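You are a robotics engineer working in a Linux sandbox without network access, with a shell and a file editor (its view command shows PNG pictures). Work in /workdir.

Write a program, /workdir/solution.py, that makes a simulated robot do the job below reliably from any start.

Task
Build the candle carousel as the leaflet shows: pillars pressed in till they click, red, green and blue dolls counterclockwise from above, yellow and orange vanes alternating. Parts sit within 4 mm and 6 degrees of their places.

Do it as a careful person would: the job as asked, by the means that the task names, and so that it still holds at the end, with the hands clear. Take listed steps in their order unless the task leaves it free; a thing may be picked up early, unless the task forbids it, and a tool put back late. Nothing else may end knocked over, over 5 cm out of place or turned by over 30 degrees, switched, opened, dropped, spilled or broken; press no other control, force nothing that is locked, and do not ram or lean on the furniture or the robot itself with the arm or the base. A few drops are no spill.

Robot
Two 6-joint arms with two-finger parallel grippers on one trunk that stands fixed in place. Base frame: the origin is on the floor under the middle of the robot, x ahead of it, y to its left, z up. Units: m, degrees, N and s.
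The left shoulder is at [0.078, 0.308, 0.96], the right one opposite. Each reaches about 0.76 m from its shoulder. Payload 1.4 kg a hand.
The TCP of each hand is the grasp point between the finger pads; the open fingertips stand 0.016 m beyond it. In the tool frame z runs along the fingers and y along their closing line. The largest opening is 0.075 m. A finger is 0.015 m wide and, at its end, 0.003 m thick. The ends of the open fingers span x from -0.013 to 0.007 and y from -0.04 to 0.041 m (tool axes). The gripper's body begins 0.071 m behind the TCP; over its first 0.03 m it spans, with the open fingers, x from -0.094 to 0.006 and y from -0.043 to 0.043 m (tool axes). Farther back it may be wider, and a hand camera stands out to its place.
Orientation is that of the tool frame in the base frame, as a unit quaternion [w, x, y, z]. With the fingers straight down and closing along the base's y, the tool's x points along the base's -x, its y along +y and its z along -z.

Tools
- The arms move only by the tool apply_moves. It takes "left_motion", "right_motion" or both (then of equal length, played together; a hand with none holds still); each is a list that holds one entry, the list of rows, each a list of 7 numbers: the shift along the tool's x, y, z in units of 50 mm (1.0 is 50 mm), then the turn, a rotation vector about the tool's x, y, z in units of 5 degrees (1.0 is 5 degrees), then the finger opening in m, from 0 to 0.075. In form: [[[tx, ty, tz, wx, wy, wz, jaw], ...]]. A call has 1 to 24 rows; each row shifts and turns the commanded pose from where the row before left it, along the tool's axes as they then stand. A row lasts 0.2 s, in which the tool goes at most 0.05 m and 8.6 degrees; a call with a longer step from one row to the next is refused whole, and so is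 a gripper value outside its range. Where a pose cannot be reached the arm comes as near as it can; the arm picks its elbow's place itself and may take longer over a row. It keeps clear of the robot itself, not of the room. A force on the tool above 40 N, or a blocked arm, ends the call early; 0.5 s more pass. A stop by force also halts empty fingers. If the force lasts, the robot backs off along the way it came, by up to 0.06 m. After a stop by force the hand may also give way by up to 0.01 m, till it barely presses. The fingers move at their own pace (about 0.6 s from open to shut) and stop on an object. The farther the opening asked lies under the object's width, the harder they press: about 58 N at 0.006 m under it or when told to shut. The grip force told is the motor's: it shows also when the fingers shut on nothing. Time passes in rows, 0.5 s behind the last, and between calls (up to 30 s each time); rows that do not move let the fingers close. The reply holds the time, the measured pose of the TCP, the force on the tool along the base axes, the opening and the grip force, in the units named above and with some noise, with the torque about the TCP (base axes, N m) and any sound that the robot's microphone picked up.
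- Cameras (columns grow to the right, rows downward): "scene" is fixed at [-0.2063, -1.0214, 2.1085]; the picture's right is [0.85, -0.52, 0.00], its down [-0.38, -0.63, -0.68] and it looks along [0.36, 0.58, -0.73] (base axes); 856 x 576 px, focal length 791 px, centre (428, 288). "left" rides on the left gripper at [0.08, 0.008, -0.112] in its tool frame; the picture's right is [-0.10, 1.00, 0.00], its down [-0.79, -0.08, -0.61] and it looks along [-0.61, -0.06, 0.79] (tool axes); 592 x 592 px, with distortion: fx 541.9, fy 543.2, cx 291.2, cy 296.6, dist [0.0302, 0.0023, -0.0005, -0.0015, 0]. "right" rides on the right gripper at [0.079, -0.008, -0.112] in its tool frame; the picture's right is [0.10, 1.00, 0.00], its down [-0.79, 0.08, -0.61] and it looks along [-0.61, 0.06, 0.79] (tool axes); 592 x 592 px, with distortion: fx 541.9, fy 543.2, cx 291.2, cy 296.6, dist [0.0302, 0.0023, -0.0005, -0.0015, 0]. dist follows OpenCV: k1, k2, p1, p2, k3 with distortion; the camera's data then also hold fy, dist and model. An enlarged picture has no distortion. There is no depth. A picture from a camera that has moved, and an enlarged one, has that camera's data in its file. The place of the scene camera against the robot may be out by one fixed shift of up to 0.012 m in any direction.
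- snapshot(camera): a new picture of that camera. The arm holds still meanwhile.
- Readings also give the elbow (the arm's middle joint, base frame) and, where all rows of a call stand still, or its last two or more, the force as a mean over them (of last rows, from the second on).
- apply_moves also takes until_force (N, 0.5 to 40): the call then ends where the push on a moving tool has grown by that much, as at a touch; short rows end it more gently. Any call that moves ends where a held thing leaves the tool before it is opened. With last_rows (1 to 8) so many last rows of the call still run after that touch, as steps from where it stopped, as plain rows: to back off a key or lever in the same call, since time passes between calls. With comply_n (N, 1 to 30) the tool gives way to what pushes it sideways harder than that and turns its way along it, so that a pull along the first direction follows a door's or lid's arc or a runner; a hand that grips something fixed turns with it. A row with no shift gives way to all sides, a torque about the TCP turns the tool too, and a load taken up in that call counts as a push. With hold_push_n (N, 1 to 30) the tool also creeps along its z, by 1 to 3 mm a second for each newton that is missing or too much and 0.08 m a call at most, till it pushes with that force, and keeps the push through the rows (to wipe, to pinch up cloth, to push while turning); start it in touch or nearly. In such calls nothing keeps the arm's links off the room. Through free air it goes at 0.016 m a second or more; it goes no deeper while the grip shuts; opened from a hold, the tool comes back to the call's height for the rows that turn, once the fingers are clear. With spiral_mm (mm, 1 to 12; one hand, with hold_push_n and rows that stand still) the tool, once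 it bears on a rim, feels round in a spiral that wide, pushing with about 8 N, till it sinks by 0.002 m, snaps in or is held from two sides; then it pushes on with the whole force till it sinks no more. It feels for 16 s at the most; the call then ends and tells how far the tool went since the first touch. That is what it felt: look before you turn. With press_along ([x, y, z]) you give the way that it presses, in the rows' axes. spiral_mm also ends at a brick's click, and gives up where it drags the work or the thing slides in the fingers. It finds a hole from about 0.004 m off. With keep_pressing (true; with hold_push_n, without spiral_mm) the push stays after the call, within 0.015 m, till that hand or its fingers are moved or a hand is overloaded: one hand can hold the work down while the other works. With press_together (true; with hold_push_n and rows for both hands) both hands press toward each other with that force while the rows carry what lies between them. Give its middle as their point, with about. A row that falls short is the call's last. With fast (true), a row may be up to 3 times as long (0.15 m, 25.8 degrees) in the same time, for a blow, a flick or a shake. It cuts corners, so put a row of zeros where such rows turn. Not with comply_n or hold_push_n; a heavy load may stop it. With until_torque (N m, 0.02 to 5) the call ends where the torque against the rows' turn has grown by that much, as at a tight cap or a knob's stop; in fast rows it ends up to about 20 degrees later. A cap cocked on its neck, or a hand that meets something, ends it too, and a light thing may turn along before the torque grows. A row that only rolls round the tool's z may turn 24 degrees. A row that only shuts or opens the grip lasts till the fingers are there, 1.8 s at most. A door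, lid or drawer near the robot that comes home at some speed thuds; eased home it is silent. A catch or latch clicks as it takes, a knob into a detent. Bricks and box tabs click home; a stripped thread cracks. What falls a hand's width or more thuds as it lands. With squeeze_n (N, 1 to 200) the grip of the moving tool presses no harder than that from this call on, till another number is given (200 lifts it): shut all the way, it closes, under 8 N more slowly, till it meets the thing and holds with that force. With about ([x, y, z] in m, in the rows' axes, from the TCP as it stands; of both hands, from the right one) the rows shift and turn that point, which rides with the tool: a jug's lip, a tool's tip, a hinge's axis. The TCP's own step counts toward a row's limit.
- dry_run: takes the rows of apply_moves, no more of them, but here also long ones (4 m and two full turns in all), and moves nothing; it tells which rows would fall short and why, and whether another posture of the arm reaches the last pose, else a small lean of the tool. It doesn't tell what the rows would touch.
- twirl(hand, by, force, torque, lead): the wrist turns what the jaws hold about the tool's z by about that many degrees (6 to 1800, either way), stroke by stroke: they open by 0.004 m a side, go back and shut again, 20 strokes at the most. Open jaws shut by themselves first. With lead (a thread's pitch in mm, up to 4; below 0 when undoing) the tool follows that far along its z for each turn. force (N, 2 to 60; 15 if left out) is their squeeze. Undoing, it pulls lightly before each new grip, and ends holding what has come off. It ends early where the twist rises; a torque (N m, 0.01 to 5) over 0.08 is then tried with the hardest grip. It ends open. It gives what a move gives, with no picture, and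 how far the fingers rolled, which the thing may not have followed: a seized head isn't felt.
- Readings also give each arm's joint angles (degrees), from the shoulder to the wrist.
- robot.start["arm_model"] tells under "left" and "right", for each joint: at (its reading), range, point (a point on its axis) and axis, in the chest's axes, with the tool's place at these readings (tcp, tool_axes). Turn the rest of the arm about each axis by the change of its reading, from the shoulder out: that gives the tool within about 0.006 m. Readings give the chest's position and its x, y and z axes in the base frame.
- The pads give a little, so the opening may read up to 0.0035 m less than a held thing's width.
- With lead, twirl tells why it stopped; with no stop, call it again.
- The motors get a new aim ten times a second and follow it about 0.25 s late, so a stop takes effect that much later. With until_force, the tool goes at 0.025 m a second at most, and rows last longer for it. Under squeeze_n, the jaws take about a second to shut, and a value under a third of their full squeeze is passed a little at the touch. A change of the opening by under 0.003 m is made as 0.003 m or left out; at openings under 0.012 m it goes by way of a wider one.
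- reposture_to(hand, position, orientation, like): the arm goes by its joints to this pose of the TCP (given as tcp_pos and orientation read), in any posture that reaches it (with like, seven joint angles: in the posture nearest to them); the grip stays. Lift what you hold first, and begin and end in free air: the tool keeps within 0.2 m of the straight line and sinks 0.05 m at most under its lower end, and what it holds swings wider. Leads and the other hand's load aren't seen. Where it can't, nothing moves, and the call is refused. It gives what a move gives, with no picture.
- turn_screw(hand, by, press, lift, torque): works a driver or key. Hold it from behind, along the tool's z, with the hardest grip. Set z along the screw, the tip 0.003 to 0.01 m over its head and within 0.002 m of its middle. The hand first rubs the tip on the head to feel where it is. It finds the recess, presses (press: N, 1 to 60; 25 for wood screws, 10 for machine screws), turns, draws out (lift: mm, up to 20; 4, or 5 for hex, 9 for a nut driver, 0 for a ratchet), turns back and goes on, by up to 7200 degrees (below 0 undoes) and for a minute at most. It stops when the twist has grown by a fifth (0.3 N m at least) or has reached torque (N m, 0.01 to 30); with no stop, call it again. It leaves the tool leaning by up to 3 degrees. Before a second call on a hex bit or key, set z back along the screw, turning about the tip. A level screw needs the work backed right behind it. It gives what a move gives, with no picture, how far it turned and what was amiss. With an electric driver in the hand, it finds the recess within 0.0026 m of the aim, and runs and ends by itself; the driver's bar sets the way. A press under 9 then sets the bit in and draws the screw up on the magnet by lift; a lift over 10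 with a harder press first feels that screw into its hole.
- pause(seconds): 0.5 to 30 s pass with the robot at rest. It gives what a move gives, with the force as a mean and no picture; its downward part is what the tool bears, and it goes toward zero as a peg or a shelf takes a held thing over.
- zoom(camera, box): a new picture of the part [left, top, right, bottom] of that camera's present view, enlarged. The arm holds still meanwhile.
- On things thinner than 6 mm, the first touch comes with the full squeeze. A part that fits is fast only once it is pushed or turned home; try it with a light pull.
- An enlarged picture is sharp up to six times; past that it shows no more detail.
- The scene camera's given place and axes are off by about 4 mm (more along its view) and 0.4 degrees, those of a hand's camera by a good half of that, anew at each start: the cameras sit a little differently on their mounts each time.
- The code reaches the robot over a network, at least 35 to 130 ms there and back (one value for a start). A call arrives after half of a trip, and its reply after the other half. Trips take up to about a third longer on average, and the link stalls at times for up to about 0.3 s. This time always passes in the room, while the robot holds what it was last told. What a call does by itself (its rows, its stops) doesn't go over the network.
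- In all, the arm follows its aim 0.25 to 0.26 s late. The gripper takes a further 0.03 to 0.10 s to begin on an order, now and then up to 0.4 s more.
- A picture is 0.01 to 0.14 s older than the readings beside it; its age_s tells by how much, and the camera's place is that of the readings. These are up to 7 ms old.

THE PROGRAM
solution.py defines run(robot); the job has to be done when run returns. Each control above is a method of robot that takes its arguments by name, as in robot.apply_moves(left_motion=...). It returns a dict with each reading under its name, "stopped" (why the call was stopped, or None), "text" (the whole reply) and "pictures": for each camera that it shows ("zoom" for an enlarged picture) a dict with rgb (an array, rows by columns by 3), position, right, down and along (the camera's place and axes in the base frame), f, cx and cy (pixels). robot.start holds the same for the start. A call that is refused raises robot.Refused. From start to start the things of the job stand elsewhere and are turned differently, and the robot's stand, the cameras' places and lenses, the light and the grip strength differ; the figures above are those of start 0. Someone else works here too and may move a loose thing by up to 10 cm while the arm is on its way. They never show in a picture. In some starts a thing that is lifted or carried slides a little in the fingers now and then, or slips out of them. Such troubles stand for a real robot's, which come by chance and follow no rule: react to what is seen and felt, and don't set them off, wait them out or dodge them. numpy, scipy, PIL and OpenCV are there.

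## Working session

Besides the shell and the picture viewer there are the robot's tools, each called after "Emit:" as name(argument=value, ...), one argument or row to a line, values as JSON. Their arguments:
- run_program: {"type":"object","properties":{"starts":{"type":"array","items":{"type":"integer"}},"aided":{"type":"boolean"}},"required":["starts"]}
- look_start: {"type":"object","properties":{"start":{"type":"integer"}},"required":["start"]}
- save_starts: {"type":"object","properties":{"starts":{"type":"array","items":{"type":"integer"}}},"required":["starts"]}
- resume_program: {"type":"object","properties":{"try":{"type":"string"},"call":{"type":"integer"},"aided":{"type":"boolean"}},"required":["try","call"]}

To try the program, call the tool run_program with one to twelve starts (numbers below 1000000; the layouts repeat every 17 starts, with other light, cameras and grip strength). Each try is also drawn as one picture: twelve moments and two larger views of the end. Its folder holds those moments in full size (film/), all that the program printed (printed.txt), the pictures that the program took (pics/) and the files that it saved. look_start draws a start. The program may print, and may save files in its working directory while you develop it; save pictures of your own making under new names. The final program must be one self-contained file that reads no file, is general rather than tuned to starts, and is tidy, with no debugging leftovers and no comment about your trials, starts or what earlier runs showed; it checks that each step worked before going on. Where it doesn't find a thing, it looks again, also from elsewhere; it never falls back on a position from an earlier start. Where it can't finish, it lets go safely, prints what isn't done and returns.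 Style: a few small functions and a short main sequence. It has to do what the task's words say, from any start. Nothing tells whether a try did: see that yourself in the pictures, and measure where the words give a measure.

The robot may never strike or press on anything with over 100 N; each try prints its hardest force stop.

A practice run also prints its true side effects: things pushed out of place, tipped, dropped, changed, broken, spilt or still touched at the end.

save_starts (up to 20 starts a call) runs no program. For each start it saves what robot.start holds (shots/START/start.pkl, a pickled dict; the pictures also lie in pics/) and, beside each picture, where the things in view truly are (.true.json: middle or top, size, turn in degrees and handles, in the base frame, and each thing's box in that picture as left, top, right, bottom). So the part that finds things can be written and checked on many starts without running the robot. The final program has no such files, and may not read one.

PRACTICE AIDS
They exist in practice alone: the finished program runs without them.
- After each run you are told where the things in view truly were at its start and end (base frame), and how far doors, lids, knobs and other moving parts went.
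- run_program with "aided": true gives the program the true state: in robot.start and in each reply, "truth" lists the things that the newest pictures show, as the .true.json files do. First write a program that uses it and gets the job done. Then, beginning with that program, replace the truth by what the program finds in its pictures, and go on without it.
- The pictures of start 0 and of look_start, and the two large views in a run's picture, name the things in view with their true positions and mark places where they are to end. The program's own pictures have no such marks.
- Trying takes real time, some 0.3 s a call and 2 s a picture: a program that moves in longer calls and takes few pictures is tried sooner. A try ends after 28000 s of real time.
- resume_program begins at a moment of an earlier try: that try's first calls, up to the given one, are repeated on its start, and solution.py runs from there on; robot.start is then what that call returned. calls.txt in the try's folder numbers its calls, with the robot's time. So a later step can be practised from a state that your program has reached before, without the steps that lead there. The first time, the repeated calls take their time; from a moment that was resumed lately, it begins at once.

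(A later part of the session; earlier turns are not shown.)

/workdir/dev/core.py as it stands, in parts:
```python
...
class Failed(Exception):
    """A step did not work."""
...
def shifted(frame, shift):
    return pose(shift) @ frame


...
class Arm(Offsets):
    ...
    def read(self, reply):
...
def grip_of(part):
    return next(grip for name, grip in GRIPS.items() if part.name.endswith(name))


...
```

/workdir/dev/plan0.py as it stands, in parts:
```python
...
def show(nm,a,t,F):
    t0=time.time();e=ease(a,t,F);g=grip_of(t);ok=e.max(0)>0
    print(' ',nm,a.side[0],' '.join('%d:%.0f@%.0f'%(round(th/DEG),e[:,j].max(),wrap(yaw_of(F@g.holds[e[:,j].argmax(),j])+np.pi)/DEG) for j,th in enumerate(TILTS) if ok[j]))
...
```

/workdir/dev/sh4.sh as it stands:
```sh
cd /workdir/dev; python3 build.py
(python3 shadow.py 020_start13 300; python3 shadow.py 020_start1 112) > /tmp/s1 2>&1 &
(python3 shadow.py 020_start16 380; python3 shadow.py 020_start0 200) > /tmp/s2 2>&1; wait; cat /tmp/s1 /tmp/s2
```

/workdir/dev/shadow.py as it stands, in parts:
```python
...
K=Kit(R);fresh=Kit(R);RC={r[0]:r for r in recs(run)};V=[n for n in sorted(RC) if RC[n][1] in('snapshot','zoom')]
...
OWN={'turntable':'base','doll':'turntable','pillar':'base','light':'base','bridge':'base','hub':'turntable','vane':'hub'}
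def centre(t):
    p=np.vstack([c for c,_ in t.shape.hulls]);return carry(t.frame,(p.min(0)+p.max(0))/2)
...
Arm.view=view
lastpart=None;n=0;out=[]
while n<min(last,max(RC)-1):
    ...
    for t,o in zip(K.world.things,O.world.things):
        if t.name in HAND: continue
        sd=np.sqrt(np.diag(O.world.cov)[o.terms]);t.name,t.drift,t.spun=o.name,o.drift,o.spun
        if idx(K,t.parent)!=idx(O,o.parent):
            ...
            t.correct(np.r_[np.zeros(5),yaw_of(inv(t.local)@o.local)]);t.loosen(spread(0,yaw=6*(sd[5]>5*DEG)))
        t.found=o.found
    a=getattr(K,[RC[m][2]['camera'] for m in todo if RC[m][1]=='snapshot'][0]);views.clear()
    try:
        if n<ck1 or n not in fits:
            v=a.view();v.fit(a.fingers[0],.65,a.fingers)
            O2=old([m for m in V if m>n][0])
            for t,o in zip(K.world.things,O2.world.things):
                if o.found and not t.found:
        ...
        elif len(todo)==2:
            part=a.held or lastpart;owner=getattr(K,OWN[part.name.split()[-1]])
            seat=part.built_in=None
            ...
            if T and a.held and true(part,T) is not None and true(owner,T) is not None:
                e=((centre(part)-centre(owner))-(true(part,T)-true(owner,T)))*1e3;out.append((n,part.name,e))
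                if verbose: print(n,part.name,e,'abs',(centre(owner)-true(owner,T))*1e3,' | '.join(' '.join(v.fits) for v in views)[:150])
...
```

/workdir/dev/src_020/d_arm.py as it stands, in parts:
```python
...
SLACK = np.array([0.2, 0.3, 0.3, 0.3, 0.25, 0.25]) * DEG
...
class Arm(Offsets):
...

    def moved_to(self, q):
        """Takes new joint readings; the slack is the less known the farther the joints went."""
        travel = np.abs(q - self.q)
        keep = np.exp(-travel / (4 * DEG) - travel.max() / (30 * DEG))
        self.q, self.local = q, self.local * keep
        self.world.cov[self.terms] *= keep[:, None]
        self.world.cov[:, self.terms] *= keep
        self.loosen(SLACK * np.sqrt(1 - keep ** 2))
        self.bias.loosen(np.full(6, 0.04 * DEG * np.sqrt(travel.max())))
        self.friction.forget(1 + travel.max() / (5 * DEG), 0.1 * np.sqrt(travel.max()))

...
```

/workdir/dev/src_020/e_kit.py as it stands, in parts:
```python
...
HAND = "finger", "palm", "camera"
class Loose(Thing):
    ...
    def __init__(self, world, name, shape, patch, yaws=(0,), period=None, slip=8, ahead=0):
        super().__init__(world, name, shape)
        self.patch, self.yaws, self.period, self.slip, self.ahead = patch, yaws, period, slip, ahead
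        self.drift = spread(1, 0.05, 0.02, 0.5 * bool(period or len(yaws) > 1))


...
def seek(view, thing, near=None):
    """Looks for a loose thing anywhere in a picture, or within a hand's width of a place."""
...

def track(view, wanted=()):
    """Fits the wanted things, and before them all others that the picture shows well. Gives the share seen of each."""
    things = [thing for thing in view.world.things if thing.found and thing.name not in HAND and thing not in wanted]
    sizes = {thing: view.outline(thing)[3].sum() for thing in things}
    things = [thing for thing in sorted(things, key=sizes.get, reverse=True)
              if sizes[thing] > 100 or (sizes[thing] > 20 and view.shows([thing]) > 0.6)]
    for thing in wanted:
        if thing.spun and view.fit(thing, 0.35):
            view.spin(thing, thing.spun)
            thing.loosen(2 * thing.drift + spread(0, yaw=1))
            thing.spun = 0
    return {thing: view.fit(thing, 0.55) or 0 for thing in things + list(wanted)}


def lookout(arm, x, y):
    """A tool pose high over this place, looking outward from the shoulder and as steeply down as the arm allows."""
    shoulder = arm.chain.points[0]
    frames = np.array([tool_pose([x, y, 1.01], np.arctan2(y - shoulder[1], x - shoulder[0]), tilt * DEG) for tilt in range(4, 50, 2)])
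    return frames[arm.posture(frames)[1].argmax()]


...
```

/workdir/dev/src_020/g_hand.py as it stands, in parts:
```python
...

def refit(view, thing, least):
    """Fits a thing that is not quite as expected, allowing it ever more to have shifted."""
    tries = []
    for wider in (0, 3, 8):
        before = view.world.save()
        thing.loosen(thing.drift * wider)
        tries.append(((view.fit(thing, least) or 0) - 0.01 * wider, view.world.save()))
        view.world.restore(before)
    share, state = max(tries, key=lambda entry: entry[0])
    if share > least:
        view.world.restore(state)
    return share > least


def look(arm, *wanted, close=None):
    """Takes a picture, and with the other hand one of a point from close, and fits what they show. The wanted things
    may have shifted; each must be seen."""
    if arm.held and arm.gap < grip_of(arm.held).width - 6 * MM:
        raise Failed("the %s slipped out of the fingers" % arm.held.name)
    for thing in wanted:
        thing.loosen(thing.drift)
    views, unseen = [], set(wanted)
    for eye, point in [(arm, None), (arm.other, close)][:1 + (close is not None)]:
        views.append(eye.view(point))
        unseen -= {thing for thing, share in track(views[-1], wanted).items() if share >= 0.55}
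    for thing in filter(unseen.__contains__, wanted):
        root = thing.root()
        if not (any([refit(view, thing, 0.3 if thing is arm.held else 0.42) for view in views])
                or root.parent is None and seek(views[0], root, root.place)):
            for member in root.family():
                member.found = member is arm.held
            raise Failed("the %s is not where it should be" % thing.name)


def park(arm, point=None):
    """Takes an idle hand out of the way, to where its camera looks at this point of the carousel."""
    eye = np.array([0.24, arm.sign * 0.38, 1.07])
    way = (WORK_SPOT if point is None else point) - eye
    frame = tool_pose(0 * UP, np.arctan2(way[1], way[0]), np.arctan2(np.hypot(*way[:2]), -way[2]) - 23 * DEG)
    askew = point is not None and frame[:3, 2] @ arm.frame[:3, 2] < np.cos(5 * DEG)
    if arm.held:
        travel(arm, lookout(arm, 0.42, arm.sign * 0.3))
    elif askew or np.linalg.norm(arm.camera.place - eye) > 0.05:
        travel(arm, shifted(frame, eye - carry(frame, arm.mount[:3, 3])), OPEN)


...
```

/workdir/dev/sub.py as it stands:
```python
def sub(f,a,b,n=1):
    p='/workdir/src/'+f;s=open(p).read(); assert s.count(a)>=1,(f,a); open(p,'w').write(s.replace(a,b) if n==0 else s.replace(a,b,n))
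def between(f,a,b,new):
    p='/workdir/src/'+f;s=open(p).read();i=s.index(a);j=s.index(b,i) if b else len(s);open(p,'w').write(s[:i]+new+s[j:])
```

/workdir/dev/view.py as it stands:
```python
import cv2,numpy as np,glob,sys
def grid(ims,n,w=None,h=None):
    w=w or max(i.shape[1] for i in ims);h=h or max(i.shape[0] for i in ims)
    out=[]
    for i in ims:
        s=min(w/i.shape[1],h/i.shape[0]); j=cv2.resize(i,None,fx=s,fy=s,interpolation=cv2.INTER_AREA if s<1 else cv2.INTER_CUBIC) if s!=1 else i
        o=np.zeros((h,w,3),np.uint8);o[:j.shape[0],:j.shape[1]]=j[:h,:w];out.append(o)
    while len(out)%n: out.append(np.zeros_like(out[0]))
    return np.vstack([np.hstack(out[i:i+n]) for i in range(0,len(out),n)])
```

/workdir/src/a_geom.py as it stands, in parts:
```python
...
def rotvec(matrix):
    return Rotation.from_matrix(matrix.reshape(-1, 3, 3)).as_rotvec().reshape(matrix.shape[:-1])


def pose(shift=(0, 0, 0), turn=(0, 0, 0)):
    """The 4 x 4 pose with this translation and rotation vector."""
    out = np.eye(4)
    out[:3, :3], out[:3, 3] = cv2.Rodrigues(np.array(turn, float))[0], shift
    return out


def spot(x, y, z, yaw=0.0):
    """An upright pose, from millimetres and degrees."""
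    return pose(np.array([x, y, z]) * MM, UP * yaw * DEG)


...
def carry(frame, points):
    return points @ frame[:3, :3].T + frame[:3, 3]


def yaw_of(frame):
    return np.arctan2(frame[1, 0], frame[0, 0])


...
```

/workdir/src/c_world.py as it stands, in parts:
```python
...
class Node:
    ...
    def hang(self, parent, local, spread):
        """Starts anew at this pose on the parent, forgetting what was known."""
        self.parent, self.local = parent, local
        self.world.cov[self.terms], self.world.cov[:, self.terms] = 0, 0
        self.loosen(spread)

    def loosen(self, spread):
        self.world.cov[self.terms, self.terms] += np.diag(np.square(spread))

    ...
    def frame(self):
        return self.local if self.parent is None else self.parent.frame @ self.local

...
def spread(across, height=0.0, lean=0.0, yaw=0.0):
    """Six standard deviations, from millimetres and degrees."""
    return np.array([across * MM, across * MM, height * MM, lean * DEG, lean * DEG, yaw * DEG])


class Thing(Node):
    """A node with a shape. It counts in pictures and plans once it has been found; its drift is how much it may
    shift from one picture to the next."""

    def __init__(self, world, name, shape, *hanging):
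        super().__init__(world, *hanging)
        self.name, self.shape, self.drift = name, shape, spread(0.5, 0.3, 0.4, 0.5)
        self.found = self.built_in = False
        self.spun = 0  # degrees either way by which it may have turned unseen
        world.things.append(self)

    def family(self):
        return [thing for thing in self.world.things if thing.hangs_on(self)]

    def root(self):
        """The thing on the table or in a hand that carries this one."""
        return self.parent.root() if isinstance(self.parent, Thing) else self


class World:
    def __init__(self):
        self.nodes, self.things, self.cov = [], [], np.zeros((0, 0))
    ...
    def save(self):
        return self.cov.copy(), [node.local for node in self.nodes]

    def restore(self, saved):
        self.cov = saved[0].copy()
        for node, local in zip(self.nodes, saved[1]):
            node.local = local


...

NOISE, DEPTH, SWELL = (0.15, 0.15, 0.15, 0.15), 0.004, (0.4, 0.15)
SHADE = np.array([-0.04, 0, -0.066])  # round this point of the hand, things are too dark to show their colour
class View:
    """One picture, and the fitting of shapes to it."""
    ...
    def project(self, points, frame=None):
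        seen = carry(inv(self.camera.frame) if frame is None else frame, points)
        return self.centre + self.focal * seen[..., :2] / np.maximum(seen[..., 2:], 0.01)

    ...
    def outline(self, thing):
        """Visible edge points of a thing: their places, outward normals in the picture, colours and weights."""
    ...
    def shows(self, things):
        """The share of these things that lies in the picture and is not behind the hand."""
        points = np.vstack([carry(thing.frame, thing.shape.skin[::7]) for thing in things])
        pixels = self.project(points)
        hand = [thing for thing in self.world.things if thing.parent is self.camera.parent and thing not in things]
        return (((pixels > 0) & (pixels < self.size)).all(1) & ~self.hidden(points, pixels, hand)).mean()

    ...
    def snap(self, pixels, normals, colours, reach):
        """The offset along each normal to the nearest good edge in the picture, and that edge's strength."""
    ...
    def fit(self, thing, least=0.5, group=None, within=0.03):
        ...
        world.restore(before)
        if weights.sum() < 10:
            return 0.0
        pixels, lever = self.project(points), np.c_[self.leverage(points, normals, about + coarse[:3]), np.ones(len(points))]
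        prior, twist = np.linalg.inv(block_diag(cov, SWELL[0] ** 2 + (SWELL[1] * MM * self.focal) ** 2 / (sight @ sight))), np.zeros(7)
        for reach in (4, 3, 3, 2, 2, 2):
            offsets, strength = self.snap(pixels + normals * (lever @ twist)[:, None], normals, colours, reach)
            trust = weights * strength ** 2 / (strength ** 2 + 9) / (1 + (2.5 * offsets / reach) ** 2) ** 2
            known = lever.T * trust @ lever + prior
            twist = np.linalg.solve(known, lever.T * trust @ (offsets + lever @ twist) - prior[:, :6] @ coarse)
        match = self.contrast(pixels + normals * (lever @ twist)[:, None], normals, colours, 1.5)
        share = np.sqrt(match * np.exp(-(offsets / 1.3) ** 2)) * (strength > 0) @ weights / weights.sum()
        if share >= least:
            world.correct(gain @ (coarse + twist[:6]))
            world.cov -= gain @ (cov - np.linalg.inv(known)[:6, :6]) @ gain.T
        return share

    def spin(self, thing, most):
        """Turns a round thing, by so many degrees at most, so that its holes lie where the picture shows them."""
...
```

```bash
cd /workdir/dev; python3 shadow.py 020_start13 232 v v | tail -42 | cut -c1-200
```

```text
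61 greend:0.76 bridge:0.95 hub:0.88 turnta:0.72
63 greend:0.76 hub:0.88 bridge:0.93 turnta:0.71
67 pillar:0.84 hub:0.89 bridge:0.92 greend:0.74 turnta:0.69
71 turntable [-1.4  1.2  0.4] abs [-3.4  8.4  0.6] tealig:0.73 tealig:0.71 tealig:0.73 tealig:0.56 base:0.88 turnta:0.62 | base:0.71 turnta:0.53
74 turntable [-1.1  1.2  0.3] abs [-3.8  8.1  0.6] tealig:0.78 tealig:0.76 tealig:0.78 tealig:0.60 base:0.85 turnta:0.65 | reddol:0.94 base:0.78 turnta:0.53
77 turntable [-0.5  0.8  0.1] abs [-3.8  8.   0.5] tealig:0.73 tealig:0.70 tealig:0.76 tealig:0.60 base:0.84 turnta:0.63 | reddol:0.95 base:0.79 turnta:0.53
80 turntable [-0.6  1.3 -0.1] abs [-3.9  8.1  0.5] tealig:0.77 tealig:0.77 tealig:0.77 tealig:0.64 base:0.87 turnta:0.64 | base:0.78 turnta:0.53
83 turntable [-0.1  0.8 -1.4] abs [-3.9  7.9  0.5] tealig:0.76 tealig:0.76 tealig:0.76 tealig:0.62 base:0.88 turnta:0.64 | base:0.77 turnta:0.53
86 turntable [ 0.5  0.8 -0.3] abs [-4.   7.9  0.5] tealig:0.76 tealig:0.76 tealig:0.77 tealig:0.64 base:0.84 turnta:0.64 | base:0.80 turnta:0.54
89 turntable [ 0.1  0.3 -1.1] abs [-4.1  7.8  0.4] tealig:0.80 tealig:0.81 tealig:0.77 tealig:0.66 base:0.83 turnta:0.65 | base:0.78 turnta:0.52
96 hub:0.91 pillar:0.74 holder:0.44 bridge:0.88 bluedo:0.80 greend:0.71 reddol:0.87 pillar:0.75
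98 pillar:0.77 hub:0.92 holder:0.52 reddol:0.88 greend:0.70 pillar:0.76
100 holder:0.92 pillar:0.73 hub:0.86 reddol:0.89 greend:0.76 pillar:0.82
102 pillar:0.73 holder:0.92 hub:0.89 reddol:0.87 greend:0.77 pillar:0.81
106 pillar:0.77 hub:0.92 holder:0.93 bluedo:0.80 reddol:0.87 pillar:0.77
137 base:0.88 bridge:0.93 greend:0.81 reddol:0.89 bluedo:0.83 pillar:0.85
139 base:0.86 greend:0.84 reddol:0.90 bridge:0.92 bluedo:0.85 pillar:0.81
141 base:0.88 greend:0.86 reddol:0.89 bridge:0.93 bluedo:0.85 pillar:0.82
143 greend:0.85 base:0.87 reddol:0.89 bridge:0.93 bluedo:0.83 pillar:0.82
145 greend:0.84 base:0.87 reddol:0.89 bridge:0.92 bluedo:0.85 pillar:0.82
149 base:0.87 reddol:0.88 greend:0.83 bridge:0.92 pillar:0.79
177 base:0.82 bridge:0.11 bridge:0.11 bridge:0.85 bridge:0.85
179 bridge:0.72
181 bridge:0.90
183 bridge:0.88
185 bridge:0.85
189 base:0.75 pillar:0.86 tealig:0.33 bridge:0.80
194 bridge [2.  1.3 0.6] abs [-4.7  5.2 -0.4] base:0.85 bridge:0.81 | pillar:0.83 pillar:0.68 turnta:0.93 reddol:0.87 greend:0.80 hub:0.88 bluedo:0.79 base:- bridge:0.82
197 bridge [ 1.7  0.8 -0.1] abs [-5.1  4.9 -0.3] base:0.82 bridge:0.79 | pillar:0.84 turnta:0.92 pillar:0.64 reddol:0.86 bluedo:0.77 base:- bridge:0.82
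200 bridge [ 1.4  1.3 -0.5] abs [-5.5  4.4 -0.4] base:0.89 bridge:0.80 | pillar:0.84 pillar:0.67 turnta:0.93 reddol:0.72 bluedo:0.45 base:- bridge:0.84
203 bridge [ 1.7  2.5 -0. ] abs [-6.3  3.8 -0.4] base:0.87 bridge:0.81 | pillar:0.84 pillar:0.64 turnta:0.93 reddol:0.17 bluedo:0.15 base:- bridge:0.83
206 bridge [ 2.2  2.2 -0.2] abs [-7.3  2.8 -0.5] base:0.97 bridge:0.80 | pillar:0.85 turnta:0.93 pillar:0.68 reddol:0.13 greend:0.13 bluedo:0.14 base:- bridge:0.85
209 bridge [ 2.9  2.1 -0.4] abs [-8.   2.3 -0.6] base:0.88 bridge:0.80 | pillar:0.84 turnta:0.93 pillar:0.67 reddol:0.10 bluedo:0.11 greend:0.15 base:- bridge:0.84
212 bridge [ 3.3  3.  -1.1] abs [-8.5  2.1 -0.7] base:0.88 bridge:0.81 | pillar:0.83 pillar:0.70 turnta:0.91 reddol:0.07 bluedo:0.10 greend:0.12 base:- bridge:0.84
215 bridge [ 3.   2.8 -1.7] abs [-9.4  1.1 -0.9] base:0.96 bridge:0.78 | pillar:0.84 pillar:0.64 turnta:0.09 reddol:0.05 bluedo:0.10 greend:0.09 base:- bridge:0.85
218 bridge [ 4.3  3.8 -1.6] abs [-10.    0.7  -1. ] base:0.98 bridge:0.79 | pillar:0.84 pillar:0.66 turnta:0.93 reddol:0.06 greend:0.08 bluedo:0.07 base:- bridge:0.84
221 bridge [ 3.6  3.8 -1.3] abs [-10.7  -0.1  -1.1] base:0.97 bridge:0.79 | pillar:0.84 turnta:0.94 pillar:0.67 reddol:0.05 bluedo:0.08 greend:0.06 base:0.11 bridge:0.83
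224 bridge [ 4.9  3.8 -1.5] abs [-11.1  -0.3  -1.3] base:0.88 bridge:0.80 | pillar:0.84 turnta:0.93 pillar:0.67 reddol:0.05 bluedo:0.07 greend:0.10 base:0.11 bridge:0.83
227 bridge [ 4.5  3.9 -2.4] abs [-11.2   0.3  -1.4] base:0.91 bridge:0.79 | pillar:0.84 pillar:0.64 turnta:0.11 reddol:0.04 bluedo:0.05 greend:0.08 base:0.92 bridge:0.84
230 bridge [ 4.5  3.8 -2. ] abs [-11.5   0.4  -1.6] base:0.97 bridge:0.78 | pillar:0.84 pillar:0.68 turnta:0.91 reddol:0.05 greend:0.09 bluedo:0.05 hub:0.05 base:0.97 bridge:0.84
233 bridge [ 5.2  3.9 -1.8] abs [-12.   -0.1  -1.8] base:0.97 bridge:0.79 | pillar:0.84 turnta:0.94 pillar:0.64 reddol:0.05 bluedo:0.05 greend:0.08 base:0.97 bridge:0.83
020_start13 turnta n7 xy 1.2/1.8 z -0.3; bridge n14 xy 4.6/6.5 z -1.0
```

```bash
cd /workdir/dev; cat >> shadow.py <<'E'
E
python3 - <<'E'
s=open('/workdir/dev/shadow.py').read()
s=s.replace("lastpart=None;n=0","""if os.environ.get('STEP'):
    f0=View.fit;lo,hi=map(int,os.environ['STEP'].split('-'))
    def fit(s,t,*A,**KW):
        if not lo<=n<=hi: return f0(s,t,*A,**KW)
        a=K.left if K.left.held else K.right
        g=lambda:np.r_[(inv(K.base.frame)@a.held.frame)[:3,3]*1e3,K.base.place*1e3,(inv(s.camera.frame)@t.frame@spot(0,0,100*(t.name in('pillar','turntable'))))[:3,3]*1e3]
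        b=g();c=(inv(s.camera.frame)@t.frame)[:3,:3];r=f0(s,t,*A,**KW);np.set_printoptions(precision=2)
        d=g()-b;print('    %-10s %.2f'%(t.name,r or 0),'rel',d[:3],'base',d[3:6],'in cam',d[6:],rotvec((inv(s.camera.frame)@t.frame)[:3,:3]@c.T)/DEG);np.set_printoptions(precision=1);return r
    View.fit=fit
lastpart=None;n=0""")
open('/workdir/dev/shadow.py','w').write(s)
E
STEP=193-200 python3 shadow.py 020_start13 200 v | tail -34 | cut -c1-170
```

```text
89 turntable [ 0.1  0.3 -1.1] abs [-4.1  7.8  0.4] tealig:0.80 tealig:0.81 tealig:0.77 tealig:0.66 base:0.83 turnta:0.65 | base:0.78 turnta:0.52
    base       0.85 rel [-3.01 -1.69 -3.21] base [ 0.48  0.38 -0.01] in cam [2.08 5.   3.12] [-0.59 -0.08  0.05]
    bridge     0.81 rel [ 0.04 -0.01 -1.  ] base [-0.01  0.   -0.  ] in cam [-0.02 -0.89  0.46] [0.15 0.05 0.01]
    pillar     0.83 rel [-0.25  0.04  0.1 ] base [ 0.41  0.09 -0.01] in cam [-3.88  3.29  0.93] [-0.18 -0.06 -0.42]
    pillar     0.68 rel [-0.82  0.58  0.39] base [ 1.44  0.5  -0.04] in cam [-1.71 -0.68  1.27] [-0.01  0.66  0.16]
    turntable  0.93 rel [-0.01 -0.02  0.  ] base [ 0.03  0.06 -0.01] in cam [ 0.01 -0.18  0.16] [-0.01 -0.01  0.03]
    red doll   0.87 rel [-2.05 -0.26  0.68] base [3.04 0.07 0.08] in cam [ 3.79 -1.24 -1.63] [ 0.21  0.32 -0.09]
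    green doll 0.80 rel [-0.02  0.13  0.04] base [ 0.11  0.06 -0.01] in cam [-0.59 -0.33 -0.08] [ 0.08 -0.11  0.06]
    hub        0.88 rel [-0.11  0.37  0.1 ] base [ 0.3  -0.34 -0.08] in cam [-0.89 -0.53 -0.09] [ 0.11 -0.19  0.05]
    blue doll  0.79 rel [-0.03  0.    0.01] base [ 0.06  0.   -0.  ] in cam [0.08 0.   0.02] [ 0. -0.  0.]
    base       0.00 rel [0. 0. 0.] base [0. 0. 0.] in cam [0. 0. 0.] [0. 0. 0.]
    bridge     0.82 rel [-0.43 -0.42 -0.28] base [ 0.04  0.07 -0.  ] in cam [ 0.19 -0.32 -0.55] [-0.47 -0.01 -0.01]
194 bridge [2.  1.3 0.6] abs [-4.7  5.2 -0.4] base:0.85 bridge:0.81 | pillar:0.83 pillar:0.68 turnta:0.93 reddol:0.87 greend:0.80 hub:0.88 bluedo:0.79 base:- bridge:0.82
    base       0.82 rel [1.44 1.4  1.13] base [-0.21 -0.49  0.01] in cam [-1.43 -1.77 -1.34] [ 0.18 -0.28  0.14]
    bridge     0.79 rel [-0.19 -0.02 -0.2 ] base [ 0.01  0.02 -0.  ] in cam [-0.02 -0.27 -0.12] [ 0.07 -0.01 -0.09]
    pillar     0.84 rel [ 0.41 -0.09 -0.15] base [-0.89 -0.04 -0.01] in cam [ 0.74 -0.12 -0.37] [ 0.   -0.04  0.03]
    turntable  0.92 rel [-0.    0.28 -0.01] base [ 0.03 -0.27 -0.  ] in cam [-0.17 -0.08 -0.22] [-0.02  0.16  0.02]
    pillar     0.64 rel [-0.04  0.09  0.02] base [ 0.18  0.1  -0.02] in cam [-0.23 -0.12  0.21] [-0.    0.11 -0.01]
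    red doll   0.86 rel [-0.1  -0.05  0.04] base [0.44 0.25 0.03] in cam [ 0.28 -0.02 -0.4 ] [-0.01 -0.04  0.05]
    blue doll  0.77 rel [-0.03 -0.04  0.01] base [0.14 0.12 0.02] in cam [ 0.14 -0.07 -0.03] [-0.01 -0.    0.  ]
    base       0.00 rel [0. 0. 0.] base [0. 0. 0.] in cam [0. 0. 0.] [0. 0. 0.]
    bridge     0.82 rel [-0.42  0.05 -0.65] base [-0.06 -0.07 -0.  ] in cam [ 0.45 -0.69 -0.11] [-0.11 -0.05  0.01]
197 bridge [ 1.7  0.8 -0.1] abs [-5.1  4.9 -0.3] base:0.82 bridge:0.79 | pillar:0.84 turnta:0.92 pillar:0.64 reddol:0.86 bluedo:0.77 base:- bridge:0.82
    base       0.89 rel [ 0.02  0.29 -0.07] base [ 0.04 -0.15  0.  ] in cam [-0.24  0.08 -0.  ] [-0.01 -0.18  0.08]
    bridge     0.80 rel [ 0.24 -0.02  0.05] base [-0.03 -0.01  0.  ] in cam [-0.01  0.13  0.31] [ 0.04 -0.01 -0.02]
    pillar     0.84 rel [ 0.58 -0.04 -0.25] base [-1.04 -0.33 -0.02] in cam [ 0.71 -0.14 -0.75] [ 0.   -0.09  0.03]
    pillar     0.67 rel [-0.16  0.32  0.05] base [ 0.32 -0.13 -0.02] in cam [-0.56 -0.15 -0.16] [-0.01  0.28 -0.  ]
    turntable  0.93 rel [ 0.02  0.02 -0.  ] base [-0.07 -0.02 -0.  ] in cam [ 0.03 -0.02 -0.05] [-0.    0.    0.02]
    red doll   0.72 rel [-0.05 -0.02  0.01] base [0.3  0.17 0.02] in cam [ 0.17  0.   -0.36] [-0.01 -0.03  0.03]
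    blue doll  0.45 rel [0. 0. 0.] base [0. 0. 0.] in cam [0. 0. 0.] [0. 0. 0.]
    base       0.00 rel [0. 0. 0.] base [0. 0. 0.] in cam [0. 0. 0.] [0. 0. 0.]
    bridge     0.84 rel [ 0.14 -0.08  0.17] base [ 0.04  0.05 -0.  ] in cam [-0.18  0.18  0.  ] [-0.03  0.05 -0.06]
200 bridge [ 1.4  1.3 -0.5] abs [-5.5  4.4 -0.4] base:0.89 bridge:0.80 | pillar:0.84 pillar:0.67 turnta:0.93 reddol:0.72 bluedo:0.45 base:- bridge:0.84
020_start13 turnta n7 xy 1.2/1.8 z -0.3; bridge n3 xy 2.1/2.4 z -0.0
```

```bash
cd /workdir/dev; cat > e1.py <<'E'
from sub import *
between('e_kit.py','def track(','def lookout','''def track(view, wanted=(), others=None):
    """Fits the wanted things, and before them the others that the picture shows well. Gives the share seen of each."""
    things = [thing for thing in others or view.world.things if thing.found and thing.name not in HAND and thing not in wanted]
    sizes = {thing: view.outline(thing)[3].sum() for thing in things}
    things = [thing for thing in sorted(things, key=sizes.get, reverse=True)
              if sizes[thing] > 100 or (sizes[thing] > 20 and view.shows([thing]) > 0.6)]
    for thing in things:
        thing.loosen(0.4 * thing.drift)
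    for thing in wanted:
        if thing.spun and view.fit(thing, 0.35):
            view.spin(thing, thing.spun)
            thing.loosen(2 * thing.drift + spread(0, yaw=1))
            thing.spun = 0
    return {thing: view.fit(thing, 0.5 if thing in wanted else 0.55) for thing in things + list(wanted)}


''')
sub('e_kit.py','spread(1, 0.05, 0.02, 0.5 *','spread(1, yaw=0.5 *')
between('g_hand.py','def refit(','def park(','''def refit(view, thing, least):
    """Fits a thing that is not quite as expected, allowing it and the hand that holds it ever more to have shifted."""
    tries = []
    for wider in (0, 3, 8):
        before = view.world.save()
        thing.loosen(thing.drift * wider)
        if isinstance(thing.parent, Arm):
            thing.parent.loosen(SLACK * wider / 4)
        tries.append(((view.fit(thing, least) or 0) - 0.01 * wider, view.world.save()))
        view.world.restore(before)
    share, state = max(tries, key=lambda entry: entry[0])
    if share > least:
        view.world.restore(state)
    return share > least


def look(arm, *wanted, close=None):
    """Takes a picture, and with the other hand one of a point from close, and fits what they show. The wanted things
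    may have shifted; each must be seen."""
    if arm.held and arm.gap < grip_of(arm.held).width - 6 * MM:
        raise Failed("the %s slipped out of the fingers" % arm.held.name)
    for thing in wanted:
        thing.loosen(thing.drift)
    views, unseen = [], set(wanted)
    for eye, point, others in [(arm, None, None), (arm.other, close, wanted[0].root().family())][:1 + (close is not None)]:
        view = eye.view(point)
        views.append(view)
        shares = track(view, wanted, others)
        for thing in wanted:
            plain = view.outline(thing)[3].sum() > 60 and (others or thing is arm.held)
            if (shares[thing] or 0) >= 0.5 or plain and refit(view, thing, 0.45):
                unseen.discard(thing)
    for thing in filter(unseen.__contains__, wanted):
        root = thing.root()
        if not (any([refit(view, thing, 0.3 if thing is arm.held else 0.42) for view in views])
                or root.parent is None and seek(views[0], root, root.place)):
            for member in root.family():
                member.found = member is arm.held
            raise Failed("the %s is not where it should be" % thing.name)


''')
s=open('/workdir/dev/shadow.py').read()
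s=s.replace("t.name,t.drift,t.spun=o.name,o.drift,o.spun","t.name,t.drift,t.spun=o.name,o.drift*(np.r_[1,1,0,0,0,1] if o.parent is None else 1),o.spun")
s=s.replace("part=a.held or lastpart;owner=getattr(K,OWN[part.name.split()[-1]])","part=a.held or lastpart;owner=getattr(K,OWN[part.name.split()[-1]]);owner=K.turntable if part is K.bridge else owner")
s=s.replace("e=((centre(part)-centre(owner))","e=((centre(part)-(centre(owner) if part is not K.bridge else carry(owner.frame,UP*.15)-UP*.0772))")
open('/workdir/dev/shadow.py','w').write(s)
E
python3 e1.py; bash sh4.sh
```

```text
020_start13 turnta n7 xy 0.6/1.0 z -0.3; bridge n36 xy 13.7/17.7 z -3.1
020_start1 turnta n15 xy 0.6/1.1 z -0.2
020_start16 turnta n16 xy 0.9/1.5 z -0.4; red do n5 xy 0.9/1.0 z 0.5; green  n5 xy 1.2/1.6 z 0.7; blue d n7 xy 1.2/1.5 z 0.6
020_start0 turnta n4 xy 1.6/1.9 z -0.6
```

```bash
cd /workdir/dev; STEP=193-200 python3 shadow.py 020_start13 232 v | tail -32 | cut -c1-170
```

```text
    pillar     0.69 rel [-0.46  0.37  0.23] base [ 1.04  0.28 -0.  ] in cam [-2.   -0.59  1.26] [0.01 0.43 0.33]
    turntable  0.93 rel [-0.02 -0.02 -0.  ] base [0.02 0.04 0.  ] in cam [ 0.51 -0.17 -0.35] [-0.2  -0.05 -0.16]
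    bridge     0.82 rel [-2.53 -0.35  0.84] base [ 0.66 -0.22  0.  ] in cam [ 2.36  0.77 -1.56] [-0.34 -0.1  -0.28]
194 bridge [1.3 1.1 1.2] abs [-6.   5.2 -0.1] base:0.84 turnta:- bridge:0.81 | pillar:0.84 pillar:0.69 turnta:0.93 bridge:0.82
    base       0.83 rel [0.32 1.43 0.75] base [ 0.06 -0.17 -0.  ] in cam [-1.86 -0.83 -0.06] [ 0.06 -0.12 -0.09]
    turntable  0.00 rel [0. 0. 0.] base [0. 0. 0.] in cam [0. 0. 0.] [0. 0. 0.]
    bridge     0.80 rel [ 0.21 -0.03 -0.24] base [ 0.02 -0.01 -0.  ] in cam [-0.   -0.14  0.36] [ 0.09  0.   -0.07]
    pillar     0.84 rel [ 0.2  -0.03 -0.07] base [-0.41 -0.01  0.  ] in cam [ 0.56 -0.38 -0.38] [-0.11 -0.02  0.  ]
    pillar     0.63 rel [ 0.02  0.12 -0.  ] base [ 0.03 -0.11 -0.  ] in cam [-0.16 -0.18 -0.2 ] [-0.04  0.08 -0.04]
    turntable  0.94 rel [ 0.05  0.01 -0.02] base [-0.11 -0.07  0.  ] in cam [ 0.25 -0.13 -0.86] [-0.4   0.01 -0.  ]
    bridge     0.82 rel [-0.75  0.13 -0.61] base [ 0.03 -0.03  0.  ] in cam [ 1.02 -0.72 -0.17] [-0.06 -0.03 -0.  ]
197 bridge [1.3 0.9 0.5] abs [-6.5  4.5 -0.1] base:0.83 turnta:- bridge:0.80 | pillar:0.84 pillar:0.63 turnta:0.94 bridge:0.82
    base       0.88 rel [-0.11  0.24 -0.13] base [ 0.08 -0.06  0.  ] in cam [-0.3   0.18  0.12] [-0.01 -0.08  0.01]
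    turntable  0.00 rel [0. 0. 0.] base [0. 0. 0.] in cam [0. 0. 0.] [0. 0. 0.]
    bridge     0.80 rel [ 0.23 -0.04  0.02] base [ 0.02 -0.02  0.  ] in cam [-0.04  0.09  0.32] [-0.07  0.    0.02]
    pillar     0.84 rel [ 0.28 -0.01 -0.1 ] base [-0.49 -0.11  0.  ] in cam [ 0.5  -0.32 -0.57] [-0.13 -0.04 -0.01]
    pillar     0.66 rel [0.02 0.1  0.01] base [-0.04 -0.13 -0.  ] in cam [-0.09 -0.18 -0.24] [-0.05  0.05 -0.01]
    turntable  0.94 rel [ 0.05  0.01 -0.02] base [-0.09 -0.07  0.  ] in cam [ 0.12 -0.08 -0.74] [-0.34  0.01  0.02]
    bridge     0.83 rel [0.05 0.   0.05] base [ 0.   -0.01 -0.  ] in cam [-0.07  0.07 -0.01] [0.05 0.03 0.  ]
200 bridge [1.3 1.9 0. ] abs [-7.3  3.8 -0.1] base:0.88 turnta:- bridge:0.80 | pillar:0.84 pillar:0.66 turnta:0.94 bridge:0.83
203 bridge [1.9 3.8 0.4] abs [-8.1  3.  -0.2] base:0.85 turnta:- bridge:0.81 | pillar:0.83 pillar:0.65 turnta:0.95 bridge:0.83
206 bridge [ 2.4  3.8 -0.1] abs [-8.7  2.6 -0.2] turnta:- bridge:0.80 | pillar:0.83 pillar:0.70 turnta:0.94 bridge:0.85
209 bridge [ 3.7  4.6 -0.3] abs [-9.6  1.7 -0.2] base:0.87 turnta:- bridge:0.80 | pillar:0.84 pillar:0.69 turnta:0.95 bridge:0.81
212 bridge [ 4.7  7.2 -1.5] abs [-10.1   1.3  -0.2] turnta:- bridge:0.80 | pillar:0.82 pillar:0.70 turnta:0.95 bridge:0.83
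215 bridge [ 0.3  9.1 -2.1] abs [-10.7   1.5  -0.4] turnta:- bridge:0.78 | pillar:0.81 pillar:0.68 turnta:0.12 bridge:0.85 turnta:0.12 turnta:0.37 turnta:0.96
218 bridge [ 6.   9.6 -2.4] abs [-11.2   0.1  -0.4] turnta:- bridge:0.79 | pillar:0.80 pillar:0.69 turnta:0.08 bridge:0.83 turnta:0.08 turnta:0.33 turnta:0.95
221 bridge [ 5.2  9.6 -2.4] abs [-11.6  -0.   -0.4] turnta:- bridge:0.79 | pillar:0.80 pillar:0.70 turnta:0.95 bridge:0.84
224 bridge [ 7.   8.6 -1.9] abs [-12.2  -0.6  -0.4] base:0.88 turnta:- bridge:0.81 | pillar:0.80 pillar:0.68 turnta:0.95 bridge:0.68
227 bridge [ 1.4 11.3 -2.6] abs [-12.5  -1.5  -0.5] base:0.91 turnta:- bridge:0.79 | pillar:0.79 pillar:0.68 turnta:0.09 bridge:0.83 turnta:0.11 turnta:0.36 turnta:0.96
230 bridge [ 6.1 10.7 -2.9] abs [-13.2  -2.2  -0.6] turnta:- bridge:0.78 | pillar:0.81 pillar:0.69 turnta:0.09 bridge:0.83 turnta:0.09 turnta:0.32 turnta:0.95
233 bridge [ 6.7 11.2 -3. ] abs [-13.4  -2.3  -0.6] turnta:- bridge:0.79 | pillar:0.80 pillar:0.68 turnta:0.95 bridge:0.83
020_start13 turnta n7 xy 0.6/1.0 z -0.3; bridge n14 xy 8.7/13.1 z -1.2
```

```bash
cd /workdir/dev; cat > t12.py <<'E'
from rp import *
run,n=sys.argv[1],int(sys.argv[2]);k,v=state(run,n);np.set_printoptions(precision=2)
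print('f',v.focal,v.centre,'dist',np.linalg.norm(v.camera.place-k.base.place))
for t in [k.turntable]+k.pillars:
    s=k.world.save();t.hang(t.parent,t.local@pose(turn=-rotvec(t.local[:3,:3])*[1,1,0]) if 0 else t.local,spread(2,1,.01));v.fit(t,.3);v.fit(t,.3)
    P,N,C,W=v.outline(t);o,st=v.snap(v.project(P),N,C,2);L=carry(inv(t.frame),P)*1e3;mm=np.linalg.norm(P-v.camera.place,axis=1)/v.focal*1e3
    print(t.name,'lean',rotvec(t.frame[:3,:3]@pose(turn=-UP*yaw_of(t.frame))[:3,:3])/DEG)
    for lo in range(40,165,10):
        m=(L[:,2]>=lo)&(L[:,2]<lo+10)&(W==1)&(st>2);a,b=m&(N[:,0]>.8),m&(N[:,0]<-.8)
        if a.sum()>2 and b.sum()>2: print('   z',lo,'%.2f %.2f'%(np.median((o*mm)[a]),np.median((o*mm)[b])),'radius err %.2f'%((np.median((o*mm)[a])+np.median((o*mm)[b]))/2),end=';')
    m=(np.abs(N[:,1])>.8)&(st>2);print()
    for z in np.unique(L[m,2].round()): print('   top/bottom z',z,'w',W[m&(L[:,2].round()==z)].mean().round(1),np.median((o*mm*np.sign(N[:,1]))[m&(L[:,2].round()==z)]).round(2),end=';')
    print();k.world.restore(s)
E
python3 t12.py 020_start13 194
```

```text
f 1846.5 [360.9 778.1] dist 0.5893200161000489
turntable lean [-0.4  0.5  0. ]
   z 60 0.16 0.21 radius err 0.18;   z 70 0.17 0.22 radius err 0.19;   z 80 0.17 0.20 radius err 0.18;   z 90 0.17 0.24 radius err 0.21;   z 100 0.19 0.20 radius err 0.19;   z 110 0.19 0.22 radius err 0.21;   z 120 0.17 0.20 radius err 0.19;   z 130 0.18 0.21 radius err 0.20;   z 140 0.13 0.22 radius err 0.17;   z 150 0.12 0.18 radius err 0.15;
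   top/bottom z 144.0 w 0.6 -0.16;   top/bottom z 159.0 w 1.0 0.31;
pillar lean [-0.05  0.35 -0.  ]
   z 40 -0.01 -0.01 radius err -0.01;   z 50 0.08 0.09 radius err 0.09;   z 60 0.21 0.23 radius err 0.22;   z 70 0.20 0.23 radius err 0.21;   z 80 0.20 0.21 radius err 0.20;   z 90 0.18 0.19 radius err 0.18;   z 100 0.11 0.12 radius err 0.11;   z 110 0.13 0.14 radius err 0.14;   z 120 0.20 0.22 radius err 0.21;
   top/bottom z 99.0 w 0.4 -0.07;   top/bottom z 116.0 w 0.8 -0.06;   top/bottom z 132.0 w 1.0 0.14;
pillar lean [-0.8   0.37  0.  ]
   z 80 0.31 0.34 radius err 0.32;   z 90 0.30 0.30 radius err 0.30;   z 100 0.23 -0.32 radius err -0.04;   z 110 0.22 0.21 radius err 0.22;   z 120 0.29 0.28 radius err 0.28;
   top/bottom z 99.0 w 0.4 -0.14;   top/bottom z 116.0 w 0.7 -0.18;   top/bottom z 132.0 w 1.0 0.17;
```

```bash
cd /workdir/dev; cat > e1.py <<'E'
from sub import *
between('c_world.py','class Thing(Node)','    def family(','''class Thing(Node):
    """A node with a shape. It counts in pictures and plans once it has been found. Its drift is how far it may lie
    from its rest in a seat or rack; with no rest, how far it may shift from one picture to the next."""

    def __init__(self, world, name, shape, parent=None, local=np.eye(4), drift=np.zeros(6)):
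        super().__init__(world, parent, local, drift)
        self.name, self.shape, self.drift = name, shape, drift
        self.rest = local if isinstance(parent, Thing) else None
        self.found = self.built_in = False
        self.spun = 0  # degrees either way by which it may have turned unseen
        world.things.append(self)

    def shake(self, share=1.0):
        """Makes ready for a new picture. Of a thing at rest, only how it is turned is remembered."""
        if self.rest is not None:
            play = slice(self.terms.start, self.terms.stop - 1)
            self.world.cov[play], self.world.cov[:, play] = 0, 0
            self.local, share = self.rest @ pose(turn=UP * yaw_of(inv(self.rest) @ self.local)), 1.0
        self.loosen(self.drift * share)

''')
sub('c_world.py','''            known = lever.T * trust @ lever + prior
''','''            trust /= 1 + trust.sum() / CAP  # neighbouring points err alike
            known = lever.T * trust @ lever + prior
''')
sub('c_world.py','NOISE, DEPTH','CAP = 30\nNOISE, DEPTH')
sub('e_kit.py','thing.loosen(0.4 * thing.drift)','thing.shake(0.4)')
sub('g_hand.py','''    for thing in wanted:
        thing.loosen(thing.drift)
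    views''','''    for thing in wanted:
        thing.shake()
    views''')
sub('e_kit.py','''    for thing in things:
        thing.shake(0.4)
''','''    for thing in things * (not others):
        thing.shake(0.4)
''')
s=open('/workdir/dev/shadow.py').read()
s=s.replace("        t.found=o.found\n","""        t.found=o.found
        if not hasattr(o,'rest'):
            if o.built_in: t.rest=o.built_in.local;t.drift={TURNTABLE:spread(.7,.3,.3,2)}.get(t.shape,spread(.5,.3,.5,.3))
            elif t.parent in(K.holder,K.rack): t.drift=fresh.world.things[K.world.things.index(t)].drift
            else: t.rest=None
        else: t.rest=o.rest
""")
open('/workdir/dev/shadow.py','w').write(s)
E
python3 e1.py; bash sh4.sh
```

```text
020_start13 turnta n7 xy 0.5/0.8 z -0.2; bridge n36 xy 7.9/16.3 z -5.4
020_start1 turnta n15 xy 0.6/1.0 z -0.3
020_start16 turnta n16 xy 0.8/1.4 z -0.4; red do n5 xy 1.0/1.2 z 0.6; green  n5 xy 1.2/1.7 z 0.8; blue d n7 xy 1.3/1.6 z 0.8
020_start0 turnta n4 xy 1.0/1.2 z -0.6
```

```bash
cd /workdir/dev; STEP=196-200 python3 shadow.py 020_start13 262 v | tail -38 | cut -c1-170
```

```text
    base       0.79 rel [-2.22 -2.11 -0.15] base [ 0.53  0.34 -0.  ] in cam [3.48 1.15 2.46] [-0.21 -0.06  0.42]
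    turntable  0.00 rel [0. 0. 0.] base [0. 0. 0.] in cam [0. 0. 0.] [0. 0. 0.]
    bridge     0.80 rel [ 0.03 -0.02 -0.28] base [ 0.01 -0.   -0.  ] in cam [-0.01 -0.25  0.2 ] [ 0.19 -0.03  0.  ]
    pillar     0.76 rel [ 0.28 -0.02 -0.14] base [-0.47 -0.01  0.  ] in cam [ 0.59 -0.26 -0.28] [-0.02 -0.02  0.04]
    pillar     0.63 rel [-0.11  0.18  0.09] base [ 0.13 -0.2  -0.  ] in cam [-0.3  -0.16 -0.26] [-0.03  0.15 -0.01]
    turntable  0.92 rel [-0.01  0.02 -0.  ] base [-0.   -0.04  0.  ] in cam [ 0.36 -0.08 -0.21] [-0.09  0.1   0.14]
    bridge     0.55 rel [-0.42  0.06  0.44] base [ 0.07 -0.01 -0.  ] in cam [ 0.38  0.45 -0.18] [-0.05  0.   -0.01]
197 bridge [ 6.2  2.1 -0.4] abs [-11.4   2.9  -0.4] base:0.79 turnta:- bridge:0.80 | pillar:0.76 pillar:0.63 turnta:0.92 bridge:0.55
    base       0.86 rel [-0.26  0.09 -0.24] base [ 0.11  0.02 -0.  ] in cam [-0.01  0.38  0.31] [-0.05 -0.13  0.06]
    turntable  0.00 rel [0. 0. 0.] base [0. 0. 0.] in cam [0. 0. 0.] [0. 0. 0.]
    bridge     0.80 rel [ 0.03 -0.02 -0.06] base [ 0.01 -0.01 -0.  ] in cam [-0.02 -0.07  0.12] [ 0.05 -0.01  0.01]
    pillar     0.60 rel [ 0.26 -0.06 -0.16] base [-0.35  0.16  0.  ] in cam [ 0.47 -0.01  0.06] [-0.01  0.05  0.02]
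    pillar     0.66 rel [ 0.1   0.22 -0.02] base [-0.18 -0.41  0.  ] in cam [-0.08 -0.13 -0.57] [-0.03  0.1   0.  ]
    turntable  0.91 rel [-0.01  0.02  0.01] base [-0.01 -0.04  0.  ] in cam [ 0.32 -0.06 -0.17] [-0.07 -0.01  0.16]
    bridge     0.58 rel [-0.28  0.03  0.29] base [ 0.07  0.02 -0.  ] in cam [ 0.26  0.31 -0.08] [-0.03  0.06 -0.13]
200 bridge [ 5.1  2.4 -1. ] abs [-11.7   2.6  -0.4] base:0.86 turnta:- bridge:0.80 | pillar:0.60 pillar:0.66 turnta:0.91 bridge:0.58
203 bridge [ 5.1  3.2 -0.7] abs [-12.    2.5  -0.3] base:0.86 turnta:- bridge:0.80 | pillar:0.56 pillar:0.60 turnta:0.90 bridge:0.56
206 bridge [ 5.4  2.4 -1.1] abs [-12.5   2.2  -0.3] turnta:- bridge:0.79 | pillar:0.53 pillar:0.56 turnta:0.86 bridge:0.57
209 bridge [ 6.7  2.3 -1.4] abs [-12.7   2.2  -0.3] base:0.87 turnta:- bridge:0.79 | pillar:0.52 pillar:0.52 turnta:0.84 bridge:0.58
212 bridge [ 7.1  4.3 -2.8] abs [-12.9   2.2  -0.3] turnta:- bridge:0.80 | pillar:0.51 pillar:0.39 turnta:0.85 bridge:0.59
215 bridge [ 1.7 10.9 -3.1] abs [-14.7  -0.4  -1.5] turnta:- bridge:0.77 | pillar:0.49 pillar:0.37 turnta:0.10 bridge:0.81 turnta:0.09 turnta:0.95 turnta:0.95
218 bridge [ 3.8  5.3 -4.6] abs [-12.8   2.1  -0.3] turnta:- bridge:0.78 | pillar:0.47 pillar:0.37 turnta:0.85 bridge:0.81
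221 bridge [ 2.7  5.  -4.6] abs [-12.9   2.1  -0.3] turnta:- bridge:0.78 | pillar:0.47 pillar:0.36 turnta:0.84 bridge:0.82
224 bridge [ 6.5  2.3 -3.5] abs [-13.    2.2  -0.3] base:0.87 turnta:- bridge:0.80 | pillar:0.45 pillar:0.34 turnta:0.82 bridge:0.54
227 bridge [ 3.2  6.2 -4.1] abs [-13.5   1.1  -0.5] base:0.89 turnta:0.00 bridge:0.78 | pillar:0.43 pillar:0.33 turnta:0.10 bridge:0.56 turnta:0.12 turnta:0.88 turnta:0.9
230 bridge [ 7.3  1.2 -3.8] abs [-13.4   2.7  -0.4] turnta:0.85 bridge:0.78 | pillar:0.42 pillar:0.32 turnta:0.85 bridge:0.57
233 bridge [ 3.4  4.6 -5.6] abs [-13.5   2.2  -0.3] turnta:- bridge:0.80 | pillar:0.41 pillar:0.31 turnta:0.86 bridge:0.76
236 bridge [ 4.2  4.8 -6.5] abs [-13.5   2.2  -0.3] base:0.36 turnta:- bridge:0.80 | pillar:0.40 pillar:0.32 turnta:0.85 bridge:0.76
239 bridge [ 3.5  5.9 -6.8] abs [-13.6   2.2  -0.3] base:0.24 turnta:- bridge:0.80 | pillar:0.37 pillar:0.32 turnta:0.84 bridge:0.82
242 bridge [ 3.2  4.5 -6.9] abs [-13.6   2.2  -0.3] base:0.30 turnta:- bridge:0.76 | pillar:0.36 pillar:0.31 turnta:0.85 bridge:0.82
245 bridge [ 3.   4.2 -7.5] abs [-13.7   2.1  -0.3] base:0.22 turnta:- bridge:0.78 | pillar:0.37 pillar:0.32 base:0.08 turnta:0.83 bridge:0.83
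248 bridge [ 3.4  4.6 -7.3] abs [-13.8   2.   -0.3] base:0.34 turnta:- bridge:0.78 | pillar:0.37 pillar:0.31 base:0.09 turnta:0.85 bridge:0.83
251 bridge [ 3.3  5.7 -7.9] abs [-13.9   1.9  -0.3] base:0.25 turnta:- bridge:0.80 | pillar:0.37 pillar:0.29 base:0.08 turnta:0.82 bridge:0.82
254 bridge [ 7.3 14.5 -4.4] abs [-19.   -5.   -2.8] base:0.86 turnta:- bridge:0.78 | pillar:0.38 pillar:0.30 base:0.08 turnta:0.34 bridge:0.18 turnta:0.34 turnta:0.85 tur
257 bridge [ 2.   2.9 -7.7] abs [-13.7   2.1  -0.3] base:0.92 turnta:- bridge:0.79 | pillar:0.35 pillar:0.30 base:0.10 turnta:0.81 bridge:0.05 bridge:0.05 bridge:0.80 bri
260 bridge [ 2.4  2.5 -7.5] abs [-14.1   1.6  -0.3] base:0.80 turnta:- bridge:0.80 | pillar:0.38 pillar:0.30 base:0.09 turnta:0.83 bridge:0.18 bridge:0.18 bridge:0.80 bri
263 bridge [ 2.8  3.  -7.2] abs [-14.2   1.3  -0.3] base:0.91 turnta:- bridge:0.78 | pillar:0.37 pillar:0.27 base:0.08 turnta:0.79 bridge:0.19 bridge:0.19 bridge:0.80 bri
020_start13 turnta n7 xy 0.5/0.8 z -0.2; bridge n24 xy 7.4/16.3 z -4.5
```

```bash
cd /workdir/dev; cat > e1.py <<'E'
from sub import *
between('c_world.py','    def shake(','    def family(','''    def shake(self, share):
        """Makes ready for a new picture. Of a thing at rest, only how it is turned is remembered."""
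        drift = self.drift * share
        if self.rest is not None:
            play = slice(self.terms.start, self.terms.stop - 1)
            self.world.cov[play], self.world.cov[:, play], drift[:5] = 0, 0, self.drift[:5]
            self.local = self.rest @ pose(turn=UP * yaw_of(inv(self.rest) @ self.local))
        self.loosen(drift)

''')
sub('e_kit.py','''    for thing in things * (not others):
        thing.shake(0.4)
''','')
sub('g_hand.py','''    for thing in wanted:
        thing.shake()
    views''','''    for thing in arm.world.things:
        thing.shake(1 if thing in wanted or thing is wanted[0].root() else 0.1)
    views''')
sub('g_hand.py','''        view = eye.view(point)
''','''        eye.shake(np.full(6, KEEP))
        view = eye.view(point)
''')
sub('d_arm.py','''    def moved_to(self, q):
        """Takes new joint readings; the slack is the less known the farther the joints went."""
        travel = np.abs(q - self.q)
        keep = np.exp(-travel / (4 * DEG) - travel.max() / (30 * DEG))
        self.q, self.local = q, self.local * keep
        self.world.cov[self.terms] *= keep[:, None]
        self.world.cov[:, self.terms] *= keep
        self.loosen(SLACK * np.sqrt(1 - keep ** 2))
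''','''    def shake(self, keep):
        """Forgets all but these shares of what is known about the slack."""
        self.local = self.local * keep
        self.world.cov[self.terms] *= keep[:, None]
        self.world.cov[:, self.terms] *= keep
        self.loosen(SLACK * np.sqrt(1 - keep ** 2))

    def moved_to(self, q):
        """Takes new joint readings; the slack is the less known the farther the joints went."""
        travel, self.q = np.abs(q - self.q), q
        self.shake(np.exp(-travel / (4 * DEG) - travel.max() / (30 * DEG)))
''')
sub('c_world.py','CAP = 30','CAP, KEEP = 40, 0.85')
s=open('/workdir/dev/shadow.py').read()
s=s.replace("if t.name in HAND: continue","if t.name in HAND: continue\n        t.drift=t.drift*1")
open('/workdir/dev/shadow.py','w').write(s)
E
python3 e1.py; grep -n "Thing(world" ../src/*.py; bash sh4.sh
```

```text
../src/d_arm.py:104:        self.fingers = [Thing(world, "finger", finger_shape(side), self) for side in (-1, 1)]
../src/d_arm.py:112:        self.parts = self.fingers + [Thing(world, "palm", PALM, self),
../src/d_arm.py:113:                                     Thing(world, "camera", camera_shape(self.mount), self.camera, inv(self.mount))]
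../src/e_kit.py:32:        self.turntable = Thing(world, "turntable", TURNTABLE, self.holder, spot(0, 0, HOLDER_TOP), spread(0.3, 0.4, 0.4))
../src/e_kit.py:33:        self.pillars = [Thing(world, "pillar", PILLAR, self.holder, spot(x, 0, HOLDER_TOP), spread(0.4, 0.4, 0.7)) for x in (150, 95)]
../src/e_kit.py:34:        self.vanes = [Thing(world, "vane", vane_shape("vane"), self.rack, spot(0, y, RACK_TOP) @ pose(turn=[0, DEG, 0]),
020_start13 turnta n7 xy 0.6/0.9 z -0.2; bridge n36 xy 1.4/5.3 z 1.1
020_start1 turnta n15 xy 0.6/1.1 z -0.2
020_start16 turnta n16 xy 0.8/1.4 z -0.5; red do n5 xy 1.0/1.2 z 0.6; green  n5 xy 1.2/1.6 z 0.8; blue d n7 xy 1.3/1.7 z 0.8
020_start0 turnta n4 xy 1.0/1.1 z -0.5
```

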